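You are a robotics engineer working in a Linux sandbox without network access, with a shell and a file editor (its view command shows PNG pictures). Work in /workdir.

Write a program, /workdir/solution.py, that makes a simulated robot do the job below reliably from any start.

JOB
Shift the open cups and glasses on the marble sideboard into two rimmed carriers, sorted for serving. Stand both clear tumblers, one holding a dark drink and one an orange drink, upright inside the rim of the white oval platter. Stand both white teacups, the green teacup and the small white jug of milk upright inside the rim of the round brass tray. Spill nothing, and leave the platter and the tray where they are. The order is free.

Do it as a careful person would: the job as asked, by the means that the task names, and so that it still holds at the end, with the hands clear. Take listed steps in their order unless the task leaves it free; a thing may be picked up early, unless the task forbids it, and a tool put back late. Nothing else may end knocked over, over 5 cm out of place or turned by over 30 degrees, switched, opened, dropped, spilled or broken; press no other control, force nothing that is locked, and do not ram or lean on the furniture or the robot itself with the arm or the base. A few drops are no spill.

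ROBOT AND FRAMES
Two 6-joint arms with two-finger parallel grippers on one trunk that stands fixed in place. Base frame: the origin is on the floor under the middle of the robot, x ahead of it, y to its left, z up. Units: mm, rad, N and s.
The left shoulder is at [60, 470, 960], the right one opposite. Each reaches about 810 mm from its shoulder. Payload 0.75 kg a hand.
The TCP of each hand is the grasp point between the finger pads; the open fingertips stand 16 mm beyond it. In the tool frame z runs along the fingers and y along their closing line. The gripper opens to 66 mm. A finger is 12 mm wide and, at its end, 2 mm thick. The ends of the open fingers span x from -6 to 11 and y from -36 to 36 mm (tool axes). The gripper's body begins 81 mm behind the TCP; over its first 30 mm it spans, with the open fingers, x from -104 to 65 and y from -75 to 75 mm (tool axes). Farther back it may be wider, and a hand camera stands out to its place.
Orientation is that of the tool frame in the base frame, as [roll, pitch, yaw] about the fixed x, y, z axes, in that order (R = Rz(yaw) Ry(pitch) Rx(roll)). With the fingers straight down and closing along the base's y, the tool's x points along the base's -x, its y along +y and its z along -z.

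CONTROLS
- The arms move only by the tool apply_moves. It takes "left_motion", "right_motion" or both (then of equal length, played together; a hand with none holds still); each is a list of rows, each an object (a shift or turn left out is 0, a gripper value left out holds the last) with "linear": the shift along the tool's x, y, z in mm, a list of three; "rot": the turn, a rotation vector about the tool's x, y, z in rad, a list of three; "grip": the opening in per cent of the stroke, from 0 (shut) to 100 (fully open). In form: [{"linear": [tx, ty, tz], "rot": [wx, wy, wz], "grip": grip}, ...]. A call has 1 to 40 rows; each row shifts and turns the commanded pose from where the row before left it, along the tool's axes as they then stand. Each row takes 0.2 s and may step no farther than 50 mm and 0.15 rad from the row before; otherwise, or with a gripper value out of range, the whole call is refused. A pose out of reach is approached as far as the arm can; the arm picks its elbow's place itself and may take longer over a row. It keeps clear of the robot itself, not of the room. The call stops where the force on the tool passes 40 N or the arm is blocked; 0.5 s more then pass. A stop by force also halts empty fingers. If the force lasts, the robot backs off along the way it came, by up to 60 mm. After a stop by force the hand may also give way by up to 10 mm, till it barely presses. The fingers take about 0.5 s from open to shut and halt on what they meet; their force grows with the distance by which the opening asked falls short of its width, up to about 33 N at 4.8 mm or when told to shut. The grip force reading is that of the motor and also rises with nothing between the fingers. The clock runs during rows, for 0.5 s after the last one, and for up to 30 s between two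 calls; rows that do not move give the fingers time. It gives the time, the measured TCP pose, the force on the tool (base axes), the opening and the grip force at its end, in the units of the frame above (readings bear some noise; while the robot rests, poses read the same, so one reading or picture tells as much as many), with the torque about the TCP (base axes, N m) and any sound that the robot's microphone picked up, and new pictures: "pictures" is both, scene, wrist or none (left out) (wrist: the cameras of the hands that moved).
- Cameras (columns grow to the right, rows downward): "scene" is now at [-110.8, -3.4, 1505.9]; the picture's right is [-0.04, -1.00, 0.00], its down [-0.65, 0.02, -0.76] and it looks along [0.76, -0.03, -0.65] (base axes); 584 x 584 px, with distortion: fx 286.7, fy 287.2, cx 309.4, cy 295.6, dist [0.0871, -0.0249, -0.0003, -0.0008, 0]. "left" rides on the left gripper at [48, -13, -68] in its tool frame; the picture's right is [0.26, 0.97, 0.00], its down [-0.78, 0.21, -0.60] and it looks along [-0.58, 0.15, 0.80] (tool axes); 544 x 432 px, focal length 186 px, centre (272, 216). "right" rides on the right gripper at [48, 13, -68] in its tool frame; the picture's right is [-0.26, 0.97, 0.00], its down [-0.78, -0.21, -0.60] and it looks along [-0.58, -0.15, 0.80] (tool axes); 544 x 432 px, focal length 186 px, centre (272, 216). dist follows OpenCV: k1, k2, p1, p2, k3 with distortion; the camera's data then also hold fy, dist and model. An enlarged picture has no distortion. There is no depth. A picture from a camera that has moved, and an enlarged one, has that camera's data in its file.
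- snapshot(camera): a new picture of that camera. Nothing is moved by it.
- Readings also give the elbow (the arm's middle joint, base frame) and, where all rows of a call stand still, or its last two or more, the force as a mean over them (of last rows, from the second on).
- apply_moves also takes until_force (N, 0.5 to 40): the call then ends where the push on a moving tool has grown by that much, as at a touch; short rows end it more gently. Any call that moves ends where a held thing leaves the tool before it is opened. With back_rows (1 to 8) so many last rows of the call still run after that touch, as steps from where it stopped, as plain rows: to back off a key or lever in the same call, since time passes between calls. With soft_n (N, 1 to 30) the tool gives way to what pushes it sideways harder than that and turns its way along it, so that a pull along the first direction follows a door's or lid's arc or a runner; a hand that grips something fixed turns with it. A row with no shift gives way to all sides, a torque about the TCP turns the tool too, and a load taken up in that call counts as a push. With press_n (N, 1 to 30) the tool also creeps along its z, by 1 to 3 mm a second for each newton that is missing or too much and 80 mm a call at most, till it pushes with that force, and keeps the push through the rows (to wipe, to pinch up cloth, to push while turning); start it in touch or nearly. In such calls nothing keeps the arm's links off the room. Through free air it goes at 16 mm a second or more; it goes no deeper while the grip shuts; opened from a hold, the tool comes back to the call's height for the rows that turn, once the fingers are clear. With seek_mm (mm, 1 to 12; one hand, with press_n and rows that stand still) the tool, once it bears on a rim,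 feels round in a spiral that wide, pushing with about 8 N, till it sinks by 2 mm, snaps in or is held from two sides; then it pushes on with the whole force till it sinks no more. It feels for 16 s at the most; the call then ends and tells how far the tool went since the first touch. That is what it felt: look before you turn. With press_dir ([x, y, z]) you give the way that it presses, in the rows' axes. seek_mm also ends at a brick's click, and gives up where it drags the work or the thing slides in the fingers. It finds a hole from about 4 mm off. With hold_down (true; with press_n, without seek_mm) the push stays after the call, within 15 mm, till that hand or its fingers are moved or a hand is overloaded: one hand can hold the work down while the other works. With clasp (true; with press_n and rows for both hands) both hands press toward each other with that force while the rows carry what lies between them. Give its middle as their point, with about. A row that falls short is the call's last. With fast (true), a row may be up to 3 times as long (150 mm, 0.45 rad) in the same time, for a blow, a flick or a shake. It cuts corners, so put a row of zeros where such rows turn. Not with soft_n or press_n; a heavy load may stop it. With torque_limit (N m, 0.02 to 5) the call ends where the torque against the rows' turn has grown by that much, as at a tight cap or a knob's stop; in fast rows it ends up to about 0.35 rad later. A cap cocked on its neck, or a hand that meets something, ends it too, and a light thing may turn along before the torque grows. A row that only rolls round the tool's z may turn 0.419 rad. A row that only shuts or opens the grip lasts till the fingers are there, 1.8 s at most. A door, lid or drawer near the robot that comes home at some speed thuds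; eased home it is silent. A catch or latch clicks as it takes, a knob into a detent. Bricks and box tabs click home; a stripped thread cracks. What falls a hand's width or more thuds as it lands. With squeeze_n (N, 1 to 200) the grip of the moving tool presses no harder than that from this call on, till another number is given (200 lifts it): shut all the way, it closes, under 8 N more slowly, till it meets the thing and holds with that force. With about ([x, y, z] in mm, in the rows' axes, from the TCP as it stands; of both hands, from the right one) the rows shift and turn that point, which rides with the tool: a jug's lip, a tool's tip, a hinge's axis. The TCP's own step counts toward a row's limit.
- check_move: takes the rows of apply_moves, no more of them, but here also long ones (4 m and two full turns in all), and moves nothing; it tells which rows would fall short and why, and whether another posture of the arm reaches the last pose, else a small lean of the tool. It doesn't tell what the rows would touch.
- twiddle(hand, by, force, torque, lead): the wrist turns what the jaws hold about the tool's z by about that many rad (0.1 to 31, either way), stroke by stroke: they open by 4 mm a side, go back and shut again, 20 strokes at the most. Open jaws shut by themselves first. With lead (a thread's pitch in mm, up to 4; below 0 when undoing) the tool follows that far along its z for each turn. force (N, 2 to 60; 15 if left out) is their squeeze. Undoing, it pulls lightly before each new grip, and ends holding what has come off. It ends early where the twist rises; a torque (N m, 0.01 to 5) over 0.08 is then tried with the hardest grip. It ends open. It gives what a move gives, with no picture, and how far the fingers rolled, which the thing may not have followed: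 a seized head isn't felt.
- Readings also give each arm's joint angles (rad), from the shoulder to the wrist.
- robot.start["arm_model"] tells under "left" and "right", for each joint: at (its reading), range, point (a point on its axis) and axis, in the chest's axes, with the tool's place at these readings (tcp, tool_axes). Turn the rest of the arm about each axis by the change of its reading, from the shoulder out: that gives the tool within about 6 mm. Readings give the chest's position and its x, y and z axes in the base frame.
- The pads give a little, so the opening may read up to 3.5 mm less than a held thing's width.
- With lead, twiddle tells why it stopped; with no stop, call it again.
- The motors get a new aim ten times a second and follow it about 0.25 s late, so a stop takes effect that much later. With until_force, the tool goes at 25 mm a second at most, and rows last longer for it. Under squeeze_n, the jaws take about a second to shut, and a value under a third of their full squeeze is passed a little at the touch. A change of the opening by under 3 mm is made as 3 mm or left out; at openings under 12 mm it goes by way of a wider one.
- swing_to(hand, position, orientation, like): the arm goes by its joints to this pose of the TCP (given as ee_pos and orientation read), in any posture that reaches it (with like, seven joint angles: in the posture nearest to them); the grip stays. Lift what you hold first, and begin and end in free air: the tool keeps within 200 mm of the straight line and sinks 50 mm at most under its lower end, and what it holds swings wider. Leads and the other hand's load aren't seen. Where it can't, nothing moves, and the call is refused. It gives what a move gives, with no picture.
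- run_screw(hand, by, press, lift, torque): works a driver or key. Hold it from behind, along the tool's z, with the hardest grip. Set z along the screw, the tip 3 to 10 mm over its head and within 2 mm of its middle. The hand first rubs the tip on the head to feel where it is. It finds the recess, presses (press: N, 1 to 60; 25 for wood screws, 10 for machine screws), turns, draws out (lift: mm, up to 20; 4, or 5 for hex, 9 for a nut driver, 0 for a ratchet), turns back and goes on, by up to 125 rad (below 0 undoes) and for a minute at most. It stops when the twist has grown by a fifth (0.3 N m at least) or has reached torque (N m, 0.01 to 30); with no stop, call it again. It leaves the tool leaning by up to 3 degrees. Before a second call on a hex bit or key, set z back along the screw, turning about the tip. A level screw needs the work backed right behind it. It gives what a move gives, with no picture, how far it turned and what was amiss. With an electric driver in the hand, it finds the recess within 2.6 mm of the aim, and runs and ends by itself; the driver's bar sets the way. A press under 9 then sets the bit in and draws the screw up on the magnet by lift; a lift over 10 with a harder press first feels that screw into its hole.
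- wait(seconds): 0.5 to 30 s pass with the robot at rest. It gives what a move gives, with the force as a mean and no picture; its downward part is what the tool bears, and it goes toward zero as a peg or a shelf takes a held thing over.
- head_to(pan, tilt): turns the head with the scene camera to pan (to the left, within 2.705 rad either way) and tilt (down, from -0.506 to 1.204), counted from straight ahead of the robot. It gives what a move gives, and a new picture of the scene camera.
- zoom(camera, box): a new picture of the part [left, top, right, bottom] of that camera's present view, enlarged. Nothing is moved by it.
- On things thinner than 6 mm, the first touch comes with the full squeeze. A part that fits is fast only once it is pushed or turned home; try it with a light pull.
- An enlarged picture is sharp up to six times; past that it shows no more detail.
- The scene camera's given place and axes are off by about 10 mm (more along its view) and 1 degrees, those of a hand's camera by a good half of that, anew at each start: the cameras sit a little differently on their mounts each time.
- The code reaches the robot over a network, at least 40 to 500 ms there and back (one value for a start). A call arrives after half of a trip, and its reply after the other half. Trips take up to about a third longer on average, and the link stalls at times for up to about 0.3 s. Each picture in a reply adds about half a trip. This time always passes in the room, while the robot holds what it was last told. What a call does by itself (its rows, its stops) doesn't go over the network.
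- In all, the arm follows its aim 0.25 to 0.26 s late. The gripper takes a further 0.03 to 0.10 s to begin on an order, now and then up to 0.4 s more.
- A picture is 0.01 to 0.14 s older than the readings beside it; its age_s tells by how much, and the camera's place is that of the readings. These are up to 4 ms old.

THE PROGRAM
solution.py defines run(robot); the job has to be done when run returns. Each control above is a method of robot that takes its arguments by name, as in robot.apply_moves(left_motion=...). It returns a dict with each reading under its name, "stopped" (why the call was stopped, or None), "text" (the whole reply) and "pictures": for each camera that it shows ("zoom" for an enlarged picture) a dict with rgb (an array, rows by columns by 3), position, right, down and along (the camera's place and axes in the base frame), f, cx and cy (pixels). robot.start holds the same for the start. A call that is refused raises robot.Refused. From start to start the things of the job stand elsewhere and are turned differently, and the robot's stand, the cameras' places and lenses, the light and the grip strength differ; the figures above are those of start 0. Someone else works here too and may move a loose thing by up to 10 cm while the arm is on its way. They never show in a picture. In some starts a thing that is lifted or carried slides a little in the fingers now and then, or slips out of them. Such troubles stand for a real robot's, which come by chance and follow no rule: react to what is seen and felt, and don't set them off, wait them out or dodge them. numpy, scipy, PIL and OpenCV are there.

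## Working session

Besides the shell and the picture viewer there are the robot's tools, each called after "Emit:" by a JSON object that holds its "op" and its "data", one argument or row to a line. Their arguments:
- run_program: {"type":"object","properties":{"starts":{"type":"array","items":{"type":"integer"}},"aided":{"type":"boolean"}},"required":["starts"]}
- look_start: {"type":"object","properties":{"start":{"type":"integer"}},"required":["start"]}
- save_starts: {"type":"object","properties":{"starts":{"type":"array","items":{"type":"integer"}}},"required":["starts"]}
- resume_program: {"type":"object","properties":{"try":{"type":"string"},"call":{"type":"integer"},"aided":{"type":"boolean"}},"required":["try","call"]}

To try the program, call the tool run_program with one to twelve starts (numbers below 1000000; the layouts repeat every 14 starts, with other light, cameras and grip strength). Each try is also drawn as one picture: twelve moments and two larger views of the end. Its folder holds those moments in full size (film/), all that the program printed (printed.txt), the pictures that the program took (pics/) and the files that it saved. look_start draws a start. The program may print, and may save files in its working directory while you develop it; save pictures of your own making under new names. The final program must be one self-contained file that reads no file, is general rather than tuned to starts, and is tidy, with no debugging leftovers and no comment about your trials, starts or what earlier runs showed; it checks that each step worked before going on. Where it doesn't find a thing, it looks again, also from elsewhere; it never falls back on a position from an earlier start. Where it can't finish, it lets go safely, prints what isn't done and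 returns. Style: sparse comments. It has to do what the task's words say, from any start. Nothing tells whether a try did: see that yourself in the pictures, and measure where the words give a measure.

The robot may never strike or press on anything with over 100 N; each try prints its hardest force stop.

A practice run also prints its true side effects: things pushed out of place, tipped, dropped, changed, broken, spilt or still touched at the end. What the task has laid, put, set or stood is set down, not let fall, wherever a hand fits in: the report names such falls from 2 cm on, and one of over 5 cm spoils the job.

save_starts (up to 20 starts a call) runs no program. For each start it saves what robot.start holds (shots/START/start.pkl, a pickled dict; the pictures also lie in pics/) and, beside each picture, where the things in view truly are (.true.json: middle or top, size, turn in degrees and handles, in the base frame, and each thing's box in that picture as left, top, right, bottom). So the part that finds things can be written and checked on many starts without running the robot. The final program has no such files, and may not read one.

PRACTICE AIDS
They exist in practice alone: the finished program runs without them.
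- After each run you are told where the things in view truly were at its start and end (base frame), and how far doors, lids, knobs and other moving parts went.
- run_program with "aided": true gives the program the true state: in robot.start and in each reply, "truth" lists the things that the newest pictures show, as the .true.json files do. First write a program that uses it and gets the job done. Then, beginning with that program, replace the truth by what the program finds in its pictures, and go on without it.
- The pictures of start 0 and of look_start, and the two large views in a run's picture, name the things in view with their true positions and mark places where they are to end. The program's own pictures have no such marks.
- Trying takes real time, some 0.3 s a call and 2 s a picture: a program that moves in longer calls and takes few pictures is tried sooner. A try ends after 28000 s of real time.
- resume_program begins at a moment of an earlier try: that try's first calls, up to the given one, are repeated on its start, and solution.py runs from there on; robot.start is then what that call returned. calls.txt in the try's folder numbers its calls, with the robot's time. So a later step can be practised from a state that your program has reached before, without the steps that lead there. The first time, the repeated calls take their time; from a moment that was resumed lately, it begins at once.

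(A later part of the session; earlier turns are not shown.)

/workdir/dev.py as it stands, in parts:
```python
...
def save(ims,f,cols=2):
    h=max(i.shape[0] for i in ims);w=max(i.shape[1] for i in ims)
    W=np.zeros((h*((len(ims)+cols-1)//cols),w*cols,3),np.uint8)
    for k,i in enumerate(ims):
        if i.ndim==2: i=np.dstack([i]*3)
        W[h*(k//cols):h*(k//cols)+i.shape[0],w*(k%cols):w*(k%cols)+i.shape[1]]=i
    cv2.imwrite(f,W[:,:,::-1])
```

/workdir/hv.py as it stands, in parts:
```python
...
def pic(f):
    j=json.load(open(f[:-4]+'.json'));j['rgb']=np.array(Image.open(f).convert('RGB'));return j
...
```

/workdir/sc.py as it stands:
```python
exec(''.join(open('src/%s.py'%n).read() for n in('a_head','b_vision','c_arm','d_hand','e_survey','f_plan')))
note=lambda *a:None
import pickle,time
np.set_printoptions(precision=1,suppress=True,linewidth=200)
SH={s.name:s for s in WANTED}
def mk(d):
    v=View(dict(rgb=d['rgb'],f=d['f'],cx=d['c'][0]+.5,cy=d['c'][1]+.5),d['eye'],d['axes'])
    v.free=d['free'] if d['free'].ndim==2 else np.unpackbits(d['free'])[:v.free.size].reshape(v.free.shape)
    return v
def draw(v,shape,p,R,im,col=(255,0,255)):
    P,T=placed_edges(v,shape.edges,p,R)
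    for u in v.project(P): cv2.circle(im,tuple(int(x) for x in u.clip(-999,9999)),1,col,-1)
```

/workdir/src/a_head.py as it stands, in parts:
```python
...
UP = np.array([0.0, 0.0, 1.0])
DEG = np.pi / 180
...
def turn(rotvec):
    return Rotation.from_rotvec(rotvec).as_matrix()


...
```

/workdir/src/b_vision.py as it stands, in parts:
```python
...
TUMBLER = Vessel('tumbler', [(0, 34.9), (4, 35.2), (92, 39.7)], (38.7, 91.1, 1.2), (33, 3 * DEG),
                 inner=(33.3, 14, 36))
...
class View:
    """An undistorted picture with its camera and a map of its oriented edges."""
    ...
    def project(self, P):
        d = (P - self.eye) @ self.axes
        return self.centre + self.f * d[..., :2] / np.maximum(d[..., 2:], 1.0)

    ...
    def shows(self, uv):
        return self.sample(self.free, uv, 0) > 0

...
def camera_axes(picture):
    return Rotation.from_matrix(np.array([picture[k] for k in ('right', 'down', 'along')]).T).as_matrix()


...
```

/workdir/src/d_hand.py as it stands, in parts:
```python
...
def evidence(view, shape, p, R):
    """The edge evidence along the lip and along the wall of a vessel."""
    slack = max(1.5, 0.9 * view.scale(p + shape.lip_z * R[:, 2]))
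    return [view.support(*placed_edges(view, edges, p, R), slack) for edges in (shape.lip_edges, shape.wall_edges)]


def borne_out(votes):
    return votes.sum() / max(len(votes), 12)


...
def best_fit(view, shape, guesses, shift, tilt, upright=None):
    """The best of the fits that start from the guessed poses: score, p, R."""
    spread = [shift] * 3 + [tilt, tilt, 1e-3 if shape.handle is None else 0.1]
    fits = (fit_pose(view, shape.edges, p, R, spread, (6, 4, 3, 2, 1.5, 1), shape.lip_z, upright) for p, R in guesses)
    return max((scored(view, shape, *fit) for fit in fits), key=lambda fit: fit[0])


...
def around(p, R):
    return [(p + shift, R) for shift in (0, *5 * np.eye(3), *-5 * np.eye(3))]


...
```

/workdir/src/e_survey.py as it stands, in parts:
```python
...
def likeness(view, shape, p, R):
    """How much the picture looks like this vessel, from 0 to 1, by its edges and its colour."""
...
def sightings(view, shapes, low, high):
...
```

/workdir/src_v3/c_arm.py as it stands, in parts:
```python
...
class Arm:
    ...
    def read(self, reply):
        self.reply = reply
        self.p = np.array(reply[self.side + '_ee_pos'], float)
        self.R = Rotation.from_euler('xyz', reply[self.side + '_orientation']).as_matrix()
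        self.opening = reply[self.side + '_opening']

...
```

View /workdir/runs/020_start66/film.png

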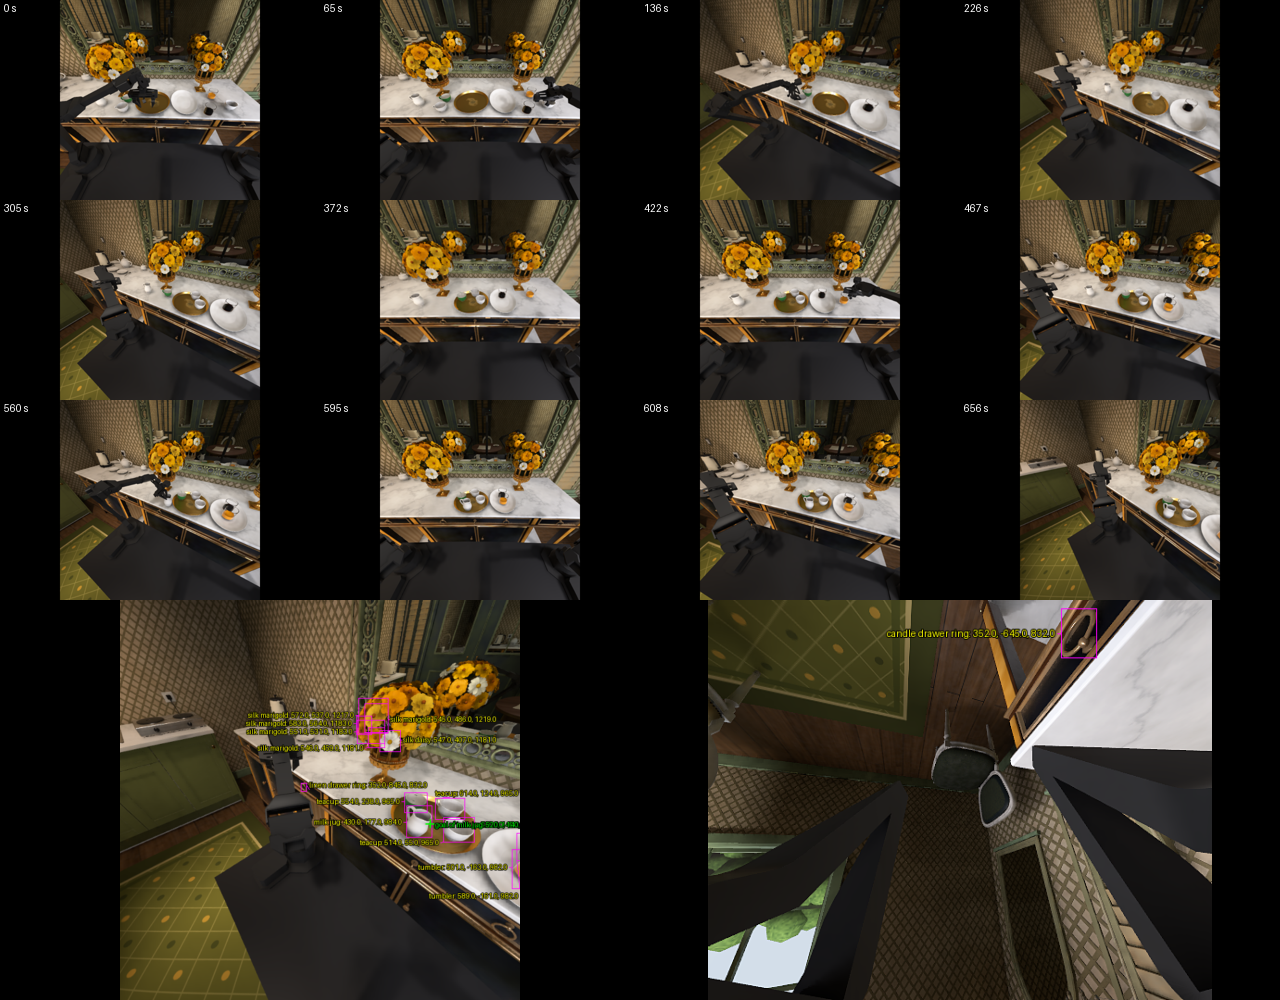

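```bash
cd /workdir; cat > /tmp/t.py <<'EOF'
exec(open('hv.py').read())
x=np.array([7.7,10.8,-.7,0,-.2,0])
ims=[]
for n in(387,388,390,396,397,399):
    P=pic(f'runs/020_start66/pics/{n}_zoom.png');ax=camera_axes(P);v=View(P,P['position']+ax@x[:3],ax@turn(x[3:]*DEG))
    p=np.array([589,-167,936.])
    uv=v.project(p+40*UP)
    if not v.shows(uv[None])[0]: continue
    print(n,uv,[(t.p,round(t.score,2)) for t in sightings(v,[TUMBLER],(230,-290),(700,40))])
    s,q,Q=best_fit(v,TUMBLER,around(p,np.eye(3)),5,DEG);print('  direct',s,q,likeness(v,TUMBLER,q,Q),[borne_out(e) for e in evidence(v,TUMBLER,q,Q)])
    c=uv.astype(int);im=np.pad(v.rgb,((150,150),(150,150),(0,0)))[c[1]+30:c[1]+290,c[0]+20:c[0]+280];ims.append(cv2.resize(im,None,fx=2,fy=2))
Image.fromarray(np.hstack(ims)).save('/tmp/m.png')
EOF
python3 - < /tmp/t.py; grep -v '^follow' runs/020_start66/log.txt | grep -A22 'PLAN right tumbler \[ 608' | cut -c1-150
```

```text
388 [ 24.1 274.6] [(array([ 502. , -167.2,  932.9]), np.float64(0.81)), (array([ 595. , -166.1,  931.3]), np.float64(0.54)), (array([ 422.5, -152.6,  932.5]), np.float64(0.05)), (array([ 448.3, -159.9,  932.5]), np.float64(0.08)), (array([ 287.7, -243.3,  934.2]), np.float64(0.11)), (array([ 320.9, -137.4,  931.7]), np.float64(0.11))]
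  direct 0.7296748369532401 [ 591.6 -165.1  933.7] 0.3865320753797124 [np.float64(0.8638978534211553), np.float64(0.480403520655683)]
390 [320.6 201.9] [(array([ 592.8, -166.5,  932.4]), np.float64(0.43)), (array([ 500.8, -167.1,  933.7]), np.float64(0.82)), (array([435. ,  40.7, 931.8]), np.float64(0.21)), (array([466.8,  43.1, 932.5]), np.float64(0.35)), (array([ 425.6, -143.3,  932. ]), np.float64(0.06)), (array([307.8, -20.8, 931.4]), np.float64(0.14))]
  direct 0.7719362198240954 [ 591.7 -166.1  933.2] 0.4313322447156793 [np.float64(0.9084392902594107), np.float64(0.5184305175870815)]
399 [347.9 192.8] [(array([ 591.8, -166.5,  932.7]), np.float64(0.42)), (array([ 501. , -167.1,  933.5]), np.float64(0.83)), (array([436.1,  39.5, 932. ]), np.float64(0.21)), (array([465.9,  41.1, 933. ]), np.float64(0.29)), (array([ 423.2, -137.6,  931.8]), np.float64(0.1)), (array([305.1, -16. , 933.1]), np.float64(0.12))]
  direct 0.7917369513102954 [ 592.1 -166.5  932.7] 0.4271136522467292 [np.float64(0.9221675497749616), np.float64(0.5495086970187725)]
PLAN right tumbler [ 608.3 -453.4  930. ] -> [ 485.1 -164.8  951. ] cost 42.02 tilt 33.12 phi -129.53 top 39.00
hover 0.85 off [ 6.   4.5 -6.6] vs expected [-10.3  10.5  -0.9] lean [ 2.7 -0.6  0. ]
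check platter [-1.5  0.3 -1.8] 0.91 0.00
check tumbler [ 0.3  0.3 -2.2] 0.85 0.00
check tumbler [ 3.6 -1.8 -2.6] 0.91 0.00
sight 0.91 [ 0.2 -2.7  1.5] [ 0.1  0.6 -0. ]
sight 0.82 [-1.  -1.5  0.2] [0.5 0.7 0. ]
miss [-0.7 -1.6  0.2]
shut 4.70 33.50
hang 0.79 foot [-1.   1.  -0.3] rot [ 0.4 -0.7  0. ] open 4.70 depth 21.88 twist 0.60 
hang 0.73 foot [-0.2 -0.   2.7] rot [0.3 0.2 0. ] open 4.70 depth 24.43 twist 0.91 
steer 0.82 seen 0.46 expected [ 498.2 -353.8  946.6] err [-3.1  2.8 -0. ] lean [-0.6 -0.8 -0. ] 
check tumbler [ 1.6 -0.  -2.9] 0.84 0.36
hang 0.81 foot [ 0.3 -0.2  0.2] rot [-0.2 -0.3  0. ] open 4.70 depth 24.87 twist 0.52 
steer 0.70 seen 0.63 expected [ 485.5 -164.   952.4] err [-6.1  1.1  0. ] lean [-0.8  0.6  0. ] 
hang 0.75 foot [-0.1  0.  -0.1] rot [ 0.   0.1 -0. ] open 4.70 depth 24.78 twist 0.58 
down [ 487.3 -166.9  941.6] -0.90 [7.2, 5.4, 12.9] 
down [ 488.2 -166.3  941.7] 0.10 [7.2, 5.0, 14.6] 
scout left 35.00 tumbler 0.31 [321.9 569.7 919.4]
scout left 10.00 tumbler 0.46 [667.7 633.3 909.4]
scout left -15.00 tumbler 0.45 [653.8 407.7 934.4]
scout left -40.00 tumbler 0.28 [320.7 235.7 945.2]
scout right -35.00 tumbler 0.35 [ 429.5 -757.6  920.3]
```

View /tmp/m.png

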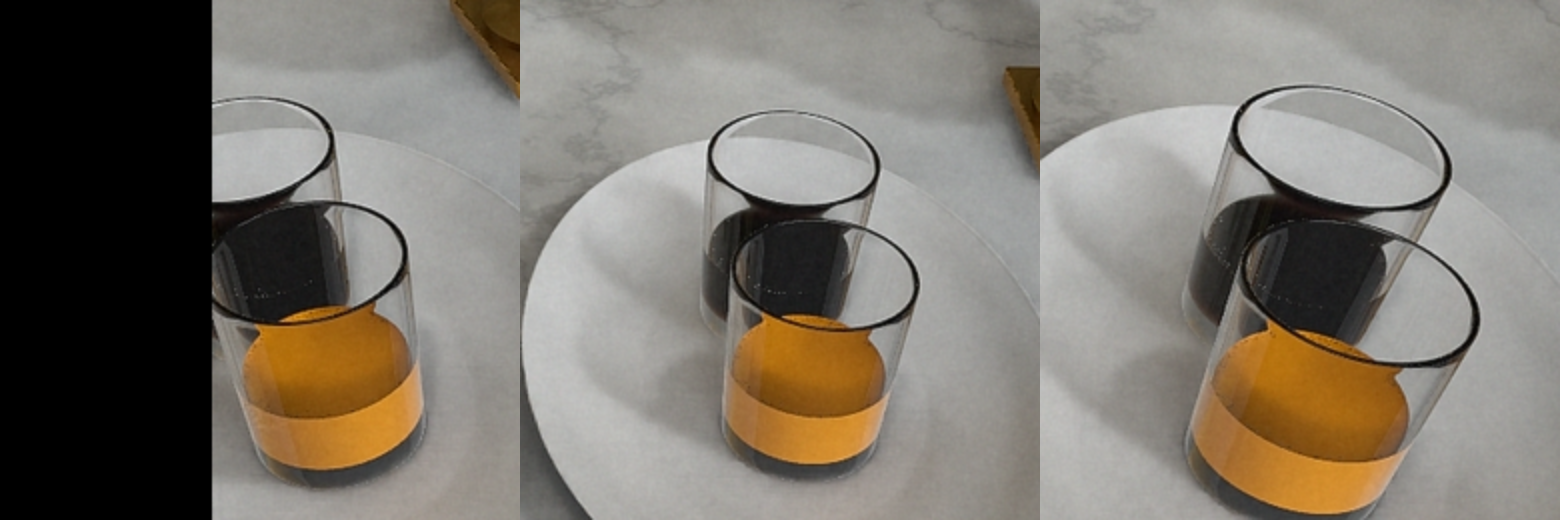

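```bash
cd /workdir; cat > /tmp/t.py <<'EOF'
import re,glob,numpy as np
np.set_printoptions(precision=1,suppress=True,linewidth=200)
def vec(s): return np.array([float(x) for x in s.replace(',',' ').split()])
from collections import defaultdict
Z=defaultdict(list);E=defaultdict(list);S=defaultdict(list)
for f in sorted(glob.glob('runs/01[46]_*/log.txt')):
    for l in open(f):
        l=re.sub(r'np.float64|array','',l)
        if l.startswith('PLAN'): sh=re.match(r'PLAN (\w+) ([a-z ]+) \[',l).group(2)
        if l.startswith('steer') and 'TRUE' in l:
            v=[vec(x) for x in re.findall(r'\[(.*?)\]',l)]
            Z[sh].append(v[3][2]-v[0][2])
for k,v in Z.items(): print(k,'true z - expected z',len(v),np.mean(v).round(1),np.std(v).round(1),np.percentile(v,[0,10,90,100]))
for f in sorted(glob.glob('runs/020_*/log.txt')):
    goal=None;last=None
    for l in open(f):
        l=re.sub(r'np.float64|array','',l)
        if l.startswith('PLAN'):
            m=re.match(r'PLAN (\w+) ([a-z ]+) \[(.*?)\] -> \[(.*?)\]',l);sh=m.group(2);goal=vec(m.group(4));side=m.group(1)
        if l.startswith('TROUBLE'): goal=None
        if l.startswith('down'): last=vec(re.findall(r'\[(.*?)\]',l)[0])
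        if l.startswith('SURVEY') and goal is not None:
            t=min((t for t in eval(l[7:]) if t[0]==sh),key=lambda t:np.linalg.norm(np.array(t[1])-goal))
            E[sh,side].append(np.r_[(t[1]-goal)[:2],last[2]-t[1][2],(last-goal)[:2]]);goal=None
for k,v in E.items():
    v=np.array(v);print(k,len(v),'mean',v.mean(0),'sd',v.std(0),'max',np.abs(v).max(0),'corr x,z',np.corrcoef(v[:,0],v[:,2])[0,1].round(2))
EOF
python3 - < /tmp/t.py
```

```text
teacup true z - expected z 98 0.1 3.1 [-9.3 -3.8  4.1  8.2]
tumbler true z - expected z 51 0.1 1.3 [-3.2 -2.   1.5  2.8]
milk jug true z - expected z 39 0.9 2.5 [-4.1 -2.   4.8  6.4]
('teacup', 'left') 24 mean [ 3.5 -0.3  1.3  2.1 -1. ] sd [5.1 2.6 3.  2.3 1.6] max [14.2  5.6  7.   9.   3.2] corr x,z 0.67
('tumbler', 'right') 23 mean [ 3.8 -0.5  0.6  1.8  0.6] sd [4.4 2.2 2.1 1.9 1.8] max [14.9  5.4  5.7  5.   4.8] corr x,z 0.64
('teacup', 'right') 12 mean [-1.1  2.6 -0.2  1.8  1.6] sd [6.9 3.2 4.7 1.6 1.8] max [11.7  8.4  9.7  5.4  5.5] corr x,z 0.82
('milk jug', 'left') 12 mean [-0.4 -0.8  0.5  2.9 -1. ] sd [5.3 3.1 2.8 2.6 2.3] max [9.8 7.5 7.2 8.7 6. ] corr x,z 0.82
```

```bash
cd /workdir && ls && cat build.sh && wc -l src/*.py && cat src/e_survey.py
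```

```text
__pycache__
base.py
build.sh
bundle.pkl
bundle.py
cupS.pkl
dev.py
e1.py
e2.py
e3.py
e4.py
fingerfit.py
fric.pkl
hd.py
hg.py
hv.py
jugS.pkl
kin.py
lay.py
lg.sh
lv.py
mont.py
pics
plot.py
pt.py
runs
sc.py
shapefit.py
shots
show_layouts.py
solution.py
src
src_v1
src_v2
src_v3
start0
tr.sh
vs.py
vt.py
x1.py
x2.py
x3.py
x4.py
#!/bin/bash
S="src/a_head.py src/b_vision.py src/c_arm.py src/d_hand.py src/e_survey.py src/f_plan.py src/g_shift.py"
if [ "$1" = final ]; then cat $S | grep -v '#dbg$' > solution.py; else cat $S src/z_debug.py "$@" > solution.py; fi
python3 -m py_compile solution.py && wc -l solution.py
   64 src/a_head.py
  326 src/b_vision.py
  173 src/c_arm.py
  118 src/d_hand.py
  233 src/e_survey.py
  264 src/f_plan.py
  265 src/g_shift.py
   21 src/z_debug.py
 1464 total


# ---------------------------------------------------------------- head camera

class Thing:
    def __init__(self, shape, p, R=np.eye(3), score=1.0):
        self.shape, self.p, self.R, self.score = shape, np.array(p, float), R, score
        self.berth, self.votes = shape.berth, 0

    def local(self, P):
        return (P - self.p) @ self.R

    def distance(self, P):
        return self.shape.distance(self.local(P))

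    def apart(self, p):
        return np.hypot(*(self.p - p)[:2])

    def vote(self, view, p, R):
        """Add what a view of the vessel at p, R tells of its handle's heading."""
        if self.shape.handle is not None:
            self.votes = self.votes + handle_votes(view, self.shape, p, R)
        self.R = about(2, HEADINGS[np.argmax(self.votes)])


def likeness(view, shape, p, R):
    """How much the picture looks like this vessel, from 0 to 1, by its edges and its colour."""
    lip, wall = map(borne_out, evidence(view, shape, p, R))
    facing = bearing(view.eye - p)
    spots = polar(shape.wall(25), facing + np.linspace(-0.6, 0.6, 7), np.array([[24], [32]])).reshape(-1, 3)
    colours = view.colour(p + spots)
    if len(colours) < 4:
        return 0.0
    red, green, blue = np.median(colours, 0) / np.percentile(view.rgb[::8, ::8].min(2), 85)
    drink = max(red, green, blue) < 0.22 or red > 1.9 * blue and red > 1.15 * green
    if shape.inner:
        wall = max(wall, view.support(*placed_edges(view, shape.drink_edges, p, R)).sum() / 12)
    return np.sqrt(lip * wall) * (1.0 if drink == bool(shape.inner) else 0.6)


def sightings(view, shapes, low, high):
    found = []
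    for shape in shapes:
        for _, lip, _ in ring_places(view, (shape.lip_r,) * 2, TOP + 2 + shape.lip_z, low, high, (1.0,), 6):
            p, R = fit_pose(view, shape.body_edges, lip - shape.lip_z * UP, np.eye(3),
                            [6, 6, 4, 0.7 * DEG, 0.7 * DEG, 1e-4], (4, 3, 2, 1.5, 1), shape.lip_z)
            found.append(Thing(shape, p, R, likeness(view, shape, p, R)))
    return found


def urn_place(view, shape, low, high):
    """Where the gilt stem and bowl of an urn stand out best against the marble: score, p."""
    colour = cv2.GaussianBlur(view.log, (0, 0), 1.0)
    warmth = colour[..., 0] - colour[..., 2]
    gilt = np.clip((warmth - np.percentile(warmth, 15) - 0.25) / 0.25, 0, 1)
    across, z = np.mgrid[-140:141:7, -50:150:7].reshape(2, -1)
    middle, best = np.r_[np.add(low, high) / 2, TOP], 0.0
    for half, step in ((np.subtract(high, low) / 2, 8), ((20, 20), 2)):
        eye = view.eye - middle
        spots = np.outer(across, unit(np.cross(UP, eye))) + np.outer(z, UP)
        depth = shape.depth(spots, eye)[0].max(1)
        inside, outside = spots[depth > 2], spots[(depth < -3) & (depth > -25)]
        places = middle + np.mgrid[-half[0]:half[0]:step, -half[1]:half[1]:step, 0:1].reshape(3, -1).T
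        score = sum(sense * view.sample(gilt, view.project(places[:, None] + P), 0).mean(1)
                    for sense, P in ((1, inside), (-1, outside)))
        middle, best = places[score.argmax()], score.max()
    return best, middle


class HeadCamera:
    """Takes enlarged views, corrected for how the camera sits on its mount."""

    def __init__(self, robot):
        self.robot, self.pan, self.wide = robot, None, None
        self.shift, self.twist = np.zeros(3), np.eye(3)
        self.eye = np.array(robot.start['pictures']['scene']['position'], float)

    def look(self, p, half, aside=0.0):
        pan = 0.5 * float(np.clip(round(p[1] / 500), -1, 1)) + aside
        if pan != self.pan:
            self.pan, self.wide = pan, self.robot.head_to(pan=pan, tilt=0.72)['pictures']['scene']
        wide, size = self.wide, np.array(self.wide['rgb'].shape[1::-1])
        *xy, depth = (p - np.array(wide['position'])) @ camera_axes(wide)
        xy = np.array(xy) / depth
        k1, k2 = wide.get('dist', (0, 0))[:2]
        uv = [wide['cx'], wide['cy']] + wide['f'] * xy * (1 + k1 * (xy @ xy) + k2 * (xy @ xy) ** 2)
        half = int(np.clip(half * wide['f'] / depth, size.min() / 12, size.min() / 2))
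        uv = np.clip(uv, half, size - half).astype(int)
        picture = self.robot.zoom(camera='scene', box=np.r_[uv - half, uv + half].tolist())['pictures']['zoom']
        axes = camera_axes(picture)
        return View(picture, picture['position'] + axes @ self.shift, axes @ self.twist)

    def calibrate(self, tray):
        """Find the mount that makes the tray's rim the same level circle from three turns of the head."""
        rims = []
        for aside in (0.0, -0.5, 0.5):
            view = self.look(tray.p, 240, aside)
            found = carrier_sighting(view, TRAY, tray.p - 50, tray.p + 50, loose=True)
            if found.score > 0.9 * tray.score:
                rims.append((view, (placed_edges(view, TRAY.edges, found.p, found.R)[0] - view.eye) @ view.axes))

        def misfit(x):
            errors = [x[:3] / 15, x[3:6] / 1.5]
            for view, rays in rims:
                eye, ways = view.eye + view.axes @ x[:3], rays @ (view.axes @ turn(x[3:6] * DEG)).T
                rim = eye + ways * (TOP + TRAY.edge_z - eye[2]) / ways[:, 2:]
                errors.append((np.linalg.norm(rim[:, :2] - x[6:], axis=1) - TRAY.axes[0]) / 3)
            return np.concatenate(errors)

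        x = least_squares(misfit, np.r_[np.zeros(6), tray.p[:2]]).x
        self.shift, self.twist = x[:3], turn(x[3:6] * DEG)
        note('mount', len(rims), x, 3 * misfit(x)[6:].std())  #dbg


def carrier_fit(view, shape, p, R, loose=False):
    height, tilt = (20, 1.5 * DEG) if loose else (1.5, 0.3 * DEG)
    spread, fits = [15, 15, height, tilt, tilt, 1e-4 if shape is TRAY else 0.1], []
    for guess in around(p, R):
        pose = fit_pose(view, shape.edges, *guess, spread, (6, 4, 3, 2, 1.5, 1, 1))
        votes = view.support(*placed_edges(view, shape.edges, *pose))
        fits.append(Thing(shape, *pose, votes.sum() / max(len(votes), 40)))
    return max(fits, key=lambda fit: fit.score)


def carrier_sighting(view, shape, low, high, loose=False):
    """The best fit of a carrier in a region; loose leaves its height and lean open."""
    scales = np.arange(0.96, 1.05, 0.02) if loose else (1.0,)
    yaws = (0.0,) if shape is TRAY else np.arange(0, 180, 6) * DEG
    _, rim, yaw = ring_places(view, shape.axes, TOP + shape.height, low, high, scales, 1, yaws)[0]
    return carrier_fit(view, shape, rim - shape.height * UP, about(2, yaw), loose)


class Sideboard:
    """What stands where. Vessels that have dropped out of sight are kept as obstacles, in unseen."""

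    def __init__(self, robot, cameras):
        self.head, self.cameras = HeadCamera(robot), cameras
        self.carriers, self.urns, self.vessels, self.unseen = {}, [], [], []

    @property
    def things(self):
        return [*self.carriers.values(), *self.urns, *self.vessels, *self.unseen]

    def served(self, vessel):
        carrier = self.carriers[CARRIER_OF[vessel.shape]]
        body, foot = (carrier.shape.share(carrier.local(vessel.p + polar(r, HEADINGS))).max()
                      for r in (vessel.shape.radius, vessel.shape.foot))
        return body < 1 and foot < carrier.shape.flat + 0.1

    def floor(self, p):
        return TOP + max(c.shape.floor * (c.shape.share(c.local(p)) < 1) for c in self.carriers.values())

    def bears(self, shape, p, yaw):
        """Whether a vessel would stand level below p, clear of the carriers' rims."""
        skin = np.r_[p[:2], self.floor(p) + 4] + shape.skin @ about(2, yaw).T
        return all(carrier.distance(skin).min() > 0 for carrier in self.carriers.values())

    def glances(self, x, y, half):
        """Views of a place, each from another turn of the head and wider than the last."""
        for aside, wider in ((0.0, 1.0), (0.25, 1.3), (-0.25, 1.3)):
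            yield self.head.look(np.array([x, y, TOP + 40]), half * wider, aside)

    def find_carrier(self, shape, loose=False):
        known = self.carriers.get(shape)
        if known:
            found = carrier_fit(self.head.look(known.p, 240), shape, known.p, known.R)
            if found.score > 0.5:
                return found
        for view in self.glances(480, 0, 420):
            found = carrier_sighting(view, shape, (300, -380), (700, 380), loose)
            if found.score > 0.5:
                return found
        if known:
            return known
        raise Trouble(f'the {shape.name} is not in sight')

    def find_urn(self, shape, side):
        low, high = np.sort([(480, 200 * side), (900, 680 * side)], 0)
        for view in self.glances(640, 430 * side, 330):
            score, p = urn_place(view, shape, low, high)
            if score > 0.6:
                return Thing(shape, p)
        raise Trouble(f'the {shape.name} is not in sight')

    def find_vessels(self, found, before):
        """Take the best sightings that do not overlap, and the handles' headings from the same views."""
        self.vessels = []
        for thing, view in sorted(found, key=lambda pair: -pair[0].score):
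            if thing.score < 0.44 or thing.shape not in self.missing() or self.taken(thing):
                continue
            thing.votes = sum(0.8 * old.votes for old in before if old.shape is thing.shape and old.apart(thing.p) < 5)
            thing.vote(view, thing.p, thing.R)
            thing.p[2] = self.floor(thing.p)
            self.vessels.append(thing)

    def taken(self, thing):
        return any(thing.apart(other.p) < 0.8 * (thing.shape.radius + other.shape.radius) for other in self.vessels)

    def missing(self):
        return [shape for shape, n in WANTED.items() for _ in range(n - sum(v.shape is shape for v in self.vessels))]

    def sweep(self, half, aside=0.0):
        found = []
        for y in (-620, -370, -125, 125, 370, 620):
            view = self.head.look(np.array([480, y, TOP + 40]), half, aside)
            found += [(thing, view) for thing in sightings(view, WANTED, (230, y - 165), (700, y + 165))]
        return found

    def scout(self):
        """Look with the hand cameras, and closely with the head wherever they see a missing vessel."""
        found = []
        for camera in self.cameras.values():
            for shape, p in camera.scout(set(self.missing()), self.vessels):
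                view = self.head.look(p + 40 * UP, 130)
                for thing in sightings(view, [shape], p - 55, p + 55):
                    thing.score += 0.1
                    found.append((thing, view))
        return found

    def survey(self):
        if not self.urns:
            self.head.calibrate(self.find_carrier(TRAY, loose=True))
            self.urns = [self.find_urn(WIDE_URN, 1), self.find_urn(TALL_URN, -1)]
        for shape in (TRAY, PLATTER):
            carrier = self.find_carrier(shape)
            self.carriers[shape] = Thing(shape, np.r_[carrier.p[:2], TOP], about(2, heading(carrier.R)))
        before, found = self.vessels + self.unseen, []
        for look in (lambda: self.sweep(260), lambda: self.sweep(220, 0.3), self.scout):
            found += look()
            self.find_vessels(found, before)
            if not self.missing():
                break
        self.unseen = [old for old in before if old.shape in self.missing() and not self.taken(old)]
```

```bash
cd /workdir && cat src/g_shift.py
```

```text
# ---------------------------------------------------------------- shifting

def halts(places):
    """Where a route is broken for a look: before each climb, and after some 200 mm."""
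    length = np.r_[0, np.linalg.norm(np.diff(places, axis=0), axis=1).cumsum()]
    stops = [0]
    for k in range(1, len(places) - 1):
        gone, left = length[k] - length[stops[-1]], length[-1] - length[k]
        climbs = places[k, 2] < TOP + 22 < places[k + 1, 2]
        if left > 45 and gone > (45 if climbs else 200):
            stops.append(k)
    return stops + [len(places) - 1]


class Shift:
    """Carries out a plan. p, R is the vessel's pose as the arm reads it; h, H is its pose in the hand."""

    def __init__(self, plan, board):
        self.plan, self.board, self.camera = plan, board, board.cameras[plan.arm]
        self.arm, self.vessel, self.shape = plan.arm, plan.vessel, plan.vessel.shape
        self.p, self.R = self.vessel.p + self.arm.offset, self.vessel.R
        self.h = self.H = self.opening = self.score = None

    def station(self, k):
        R = self.R @ self.plan.G
        return stations(self.plan.depth, self.p + self.R @ self.plan.g, R)[k], R

    def holding(self):
        return bool(self.arm.load) and 1.0 < self.arm.opening < 14

    def foot(self):
        """Where the held vessel is on the head camera's map."""
        return self.arm.p + self.arm.R @ self.h - self.arm.offset

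    def head_view(self, p, half):
        view = self.board.head.look(p, half)
        middles, radii = self.arm.balls(self.arm.p, self.arm.R, self.arm.opening)
        view.block(middles - self.arm.offset, radii + 3)
        return view

    def check_places(self, things, route):
        """Make sure that those things which stand near the route are still where they were seen."""
        for thing in things:
            if np.linalg.norm(route - thing.p, axis=1).min() > thing.shape.span + 120:
                continue
            view = self.head_view(thing.p + 40 * UP, thing.shape.span + 60)
            if self.arm.load:
                view.block([self.foot() + self.shape.height / 2 * UP], [60])
            if view.trace(*placed_edges(view, thing.shape.edges, thing.p, thing.R))[2].mean() < 0.7:
                continue
            if thing.shape in WANTED:
                score, p, _ = best_fit(view, thing.shape, around(thing.p, thing.R), 5, DEG)
            else:
                fit = carrier_fit(view, thing.shape, thing.p, thing.R)
                p, score = fit.p, fit.score
            note('check', thing.shape.name, p - thing.p, score, self.arm.load)  #dbg
            if score < 0.3 or thing.apart(p) > 10:
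                raise Trouble(f'the {thing.shape.name} is not seen where it was')

    def approach(self):
        arm, vessel, board = self.arm, self.vessel, self.board
        arm.tour(way_in(arm, *self.station(2)), grip=STROKE)
        view = self.camera.look()
        score, p, R = search(view, self.shape, self.p, self.R, 42)
        note('hover', score, 'off', p - vessel.p, 'vs expected', p - self.p, 'lean', rotvec(R @ self.R.T) / DEG)  #dbg
        if score < 0.5:
            raise Trouble(f'the {self.shape.name} is not seen where it was')
        off = np.linalg.norm(p - self.p)
        if off > 34:
            arm.offset = arm.offset + 10 * unit(p - self.p)
            raise Trouble(f'the {self.shape.name} is {off:.0f} mm from where it was')
        vessel.vote(view, p, R)
        if abs(wrap(heading(vessel.R) - heading(self.R))) > 20 * DEG:
            raise Trouble(f'the handle of the {self.shape.name} points elsewhere')
        self.p, self.R, before, arm.offset = p, R, arm.offset, p - vessel.p
        try:
            self.check_places([*board.carriers.values(), *board.vessels], self.plan.places)
        except Trouble:
            arm.offset = before
            raise

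    def sight(self, shift):
        self.score, p, R = best_fit(self.camera.look(), self.shape, around(self.p, self.R), shift, 2 * DEG)
        note('sight', self.score, p - self.p, rotvec(R @ self.R.T) / DEG)  #dbg
        if self.score < 0.42:
            raise Trouble(f'the {self.shape.name} is not seen under the fingers')
        self.p, self.R = p, R

    def pinch(self):
        arm = self.arm
        arm.settle(*self.station(1), within=3, grip=NARROW)
        self.sight(6)
        for _ in range(3):
            arm.settle(*self.station(0), speed=8, within=1.5)
            self.sight(4)
            note('miss', (self.station(0)[0] - arm.p) @ arm.R)  #dbg
            if np.all(np.abs((self.station(0)[0] - arm.p) @ arm.R) < (4, 2.5, 3.5)):
                break
        self.h, self.H = (self.p - arm.p) @ arm.R, arm.R.T @ self.R
        arm.offset = self.p - self.vessel.p
        arm.grip(0)
        note('shut', arm.opening, arm.reply[arm.side + '_gripper_force'])  #dbg
        arm.load, self.opening = KILOS[self.shape], arm.opening
        if not self.holding():
            raise Trouble(f'the fingers did not shut on the wall of the {self.shape.name}')

    def hang(self):
        """See how the vessel hangs in the fingers now, and whether that is still a good hold."""
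        arm, shape = self.arm, self.shape
        if not self.holding():
            raise Trouble(f'the {shape.name} slipped out of the fingers')
        view, p, R = self.camera.look(), arm.p + arm.R @ self.h, arm.R @ self.H
        dump(self, view)  #dbg
        score, q, Q = best_fit(view, shape, around(p, R), 6, 6 * DEG)
        if score < 0.58 or abs(arm.opening - self.opening) > 0.8:
            score, q, Q = best_fit(view, shape, [(q, Q), *slides(arm, p, R)], 6, 6 * DEG)
        depth = shape.height - (arm.p + arm.R @ (2, 0, 16) - q) @ Q[:, 2]
        twist = np.arccos(np.clip(Q[:, 2] @ arm.R @ self.plan.G[2], -1, 1))
        note('hang', score, 'foot', q - p, 'rot', rotvec(Q @ R.T) / DEG, 'open', arm.opening, 'depth', depth, 'twist', twist / DEG, truth(self))  #dbg
        if score < min(0.45, 0.65 * self.score) or depth < 11 or twist > 13 * DEG or arm.opening < self.opening - 2.5:
            raise Trouble(f'the {shape.name} has slid in the fingers')
        self.h, self.H, self.opening = (q - arm.p) @ arm.R, arm.R.T @ Q, arm.opening

    def hand_poses(self, places, headings):
        R = about(2, headings - self.plan.headings[0]) @ self.R @ self.H.T
        return places + self.arm.offset - R @ self.h, R

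    def hold_at(self, place, yaw):
        self.arm.settle(*self.hand_poses(place, yaw), speed=8, within=3)

    def carry(self, places, headings):
        path = eased(np.c_[places, headings], [22, 22, 10, 0.08])
        self.arm.follow(*self.hand_poses(path[:, :3], path[:, 3]))

    def steer(self, place, yaw):
        """See with the head camera where the vessel truly hangs, and bring it to its place."""
        arm, p, R = self.arm, self.foot(), about(2, yaw)
        view = self.head_view(p + 40 * UP, 100)
        lip = self.shape.lip_z * UP
        rings = ring_places(view, (self.shape.lip_r,) * 2, (p + lip)[2], p - 20, p + 20, (1.0,), 3)
        fits = [fit_pose(view, self.shape.edges, ring - lip, R, [5, 5, 0.2, DEG, DEG, 0.05], (4, 3, 2, 1.5, 1), lip[2])
                for _, ring, _ in rings]
        score, q, Q = max((scored(view, self.shape, *fit) for fit in fits), key=lambda fit: fit[0])
        seen = view.trace(*placed_edges(view, self.shape.lip_edges, q, Q))[2].mean()
        note('steer', score, 'seen', seen, 'expected', p, 'err', q - p, 'lean', rotvec(Q @ R.T) / DEG, truth(self))  #dbg
        if score > 0.5 and seen > 0.3:
            arm.offset = arm.offset - (q - p) * [1, 1, 0]
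        if np.linalg.norm(self.hand_poses(place, yaw)[0] - arm.p) > 3:
            self.hold_at(place, yaw)

    def set_down(self, free):
        """Lower the vessel through so much free air, then until the hand sinks no more, and let go."""
        arm, stalls = self.arm, 0
        goal = arm.p - free * UP
        for _ in range(3):
            if attempt(lambda: arm.move(goal, arm.R, speed=6, learn=False)):
                break
        while stalls < 3 and self.holding() and self.foot()[2] > TOP - 25:
            z = arm.p[2]
            stopped = not attempt(lambda: arm.nudge(-3.5 * UP))
            note('down', self.foot(), arm.p[2] - z, arm.reply[arm.side + '_force'], truth(self))  #dbg
            if stopped:
                attempt(lambda: arm.move(np.r_[goal[:2], z - 2], arm.R, speed=6, learn=False))
            stalls = stalls + 1 if stopped or z - arm.p[2] < 1.2 else 0
            if stalls == 2 and arm.reply[arm.side + '_force'][2] > 8:
                break
        self.vessel.p = np.r_[self.foot()[:2], self.board.floor(self.foot())]
        attempt(lambda: arm.nudge(5 * UP))
        if self.holding():
            arm.load = 0.0
            arm.grip(NARROW)

    def deliver(self, places, headings):
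        others = [v for v in self.board.vessels if v is not self.vessel]
        self.hang()
        for a, b in pairwise(halts(places)):
            if a:
                self.check_places(others, places[a:b + 1])
            self.carry(places[a:b + 1], headings[a:b + 1])
            self.hang()
            self.steer(places[b], headings[b])
        self.hang()
        self.set_down(max(self.foot()[2] - self.board.floor(self.foot()) - 5, 2))

    def perform(self):
        places, headings = self.plan.places, self.plan.headings
        self.approach()
        self.pinch()
        self.hold_at(places[0], headings[0])
        if self.plan.fetch:
            note('fetch', self.arm.opening, truth(self))  #dbg
            self.carry(places, headings)
            note('fetch', self.arm.opening, truth(self))  #dbg
            self.set_down(2)
        else:
            self.deliver(places, headings)

    def abandon(self):
        """After trouble with the vessel still in hand: stand it on the nearest level spot of its route."""
        places, headings, board = self.plan.places, self.plan.headings, self.board
        level = [k for k, (p, yaw) in enumerate(zip(places, headings)) if board.bears(self.shape, p, yaw)] + [0]
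        here = np.linalg.norm(places - self.foot(), axis=1).argmin()
        there = min(level, key=lambda k: abs(k - here))
        if there != here:
            way = np.linspace(here, there, abs(there - here) + 1).round().astype(int)
            attempt(lambda: self.carry(np.r_[[self.foot()], places[way] + 10 * UP], headings[np.r_[here, way]]))
        self.set_down(max(self.foot()[2] - board.floor(self.foot()) - 20, 2))

    def withdraw(self):
        arm = self.arm
        arm.load = 0.0
        if 1.0 < arm.opening < NARROW - 3:
            arm.grip(NARROW)
        if arm.p[2] < TOP + self.shape.height + 25:
            R, (_, above, back) = arm.R, stations(self.plan.depth, arm.p, arm.R)
            arm.move(above, R, 10)
            arm.move(back, R, 15)
        arm.tour([*way_in(arm, arm.p, arm.R)[-2::-1], arm.tucked(arm.sign * 60 * DEG)])


def attempt(step):
    """Run a step and tell whether it worked."""
    try:
        step()
        return True
    except Trouble as trouble:
        print(f'Trouble: {trouble}.')
        note('TROUBLE', trouble)  #dbg
        return False


def serve(arms, board):
    failed = []
    for arm in arms:
        arm.anchor()
        arm.park()
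    for _ in range(ROUNDS):
        board.survey()
        note('SURVEY', [(t.shape.name, t.p.round().tolist(), round(heading(t.R) / DEG), round(float(t.score), 2)) for t in board.things])  #dbg
        plan = next_plan(arms, board, failed)
        if plan is None:
            return
        note('PLAN', plan.arm.side, plan.vessel.shape.name, plan.vessel.p, '->', plan.places[-1], 'cost', plan.cost, 'tilt', -np.sign(plan.G[2, 0]) * np.arccos(-plan.G[2, 2]) / DEG, 'phi', bearing(plan.g) / DEG, 'top', plan.places[:, 2].max() - TOP)  #dbg
        shift, spot = Shift(plan, board), plan.vessel.p + plan.vessel.R @ plan.g
        if not attempt(shift.perform):
            failed.append(spot)
            if shift.holding():
                attempt(shift.abandon)
        if not any(attempt(shift.withdraw) for _ in range(3)):
            raise Trouble(f'the {plan.arm.side} arm cannot be drawn back')
    board.survey()


def run(robot):
    arms = [Arm(robot, side) for side in ('left', 'right')]
    board = Sideboard(robot, {arm: HandCamera(arm) for arm in arms})
    attempt(lambda: serve(arms, board))
    waiting = [v.shape.name for v in board.vessels if not board.served(v)]
    missing = [shape.name for shape in board.missing()]
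    if waiting or missing:
        print(f'Not done. Not on its carrier: {waiting}. Not found: {missing}.')
    else:
        print('All six vessels stand on their carriers.')
```

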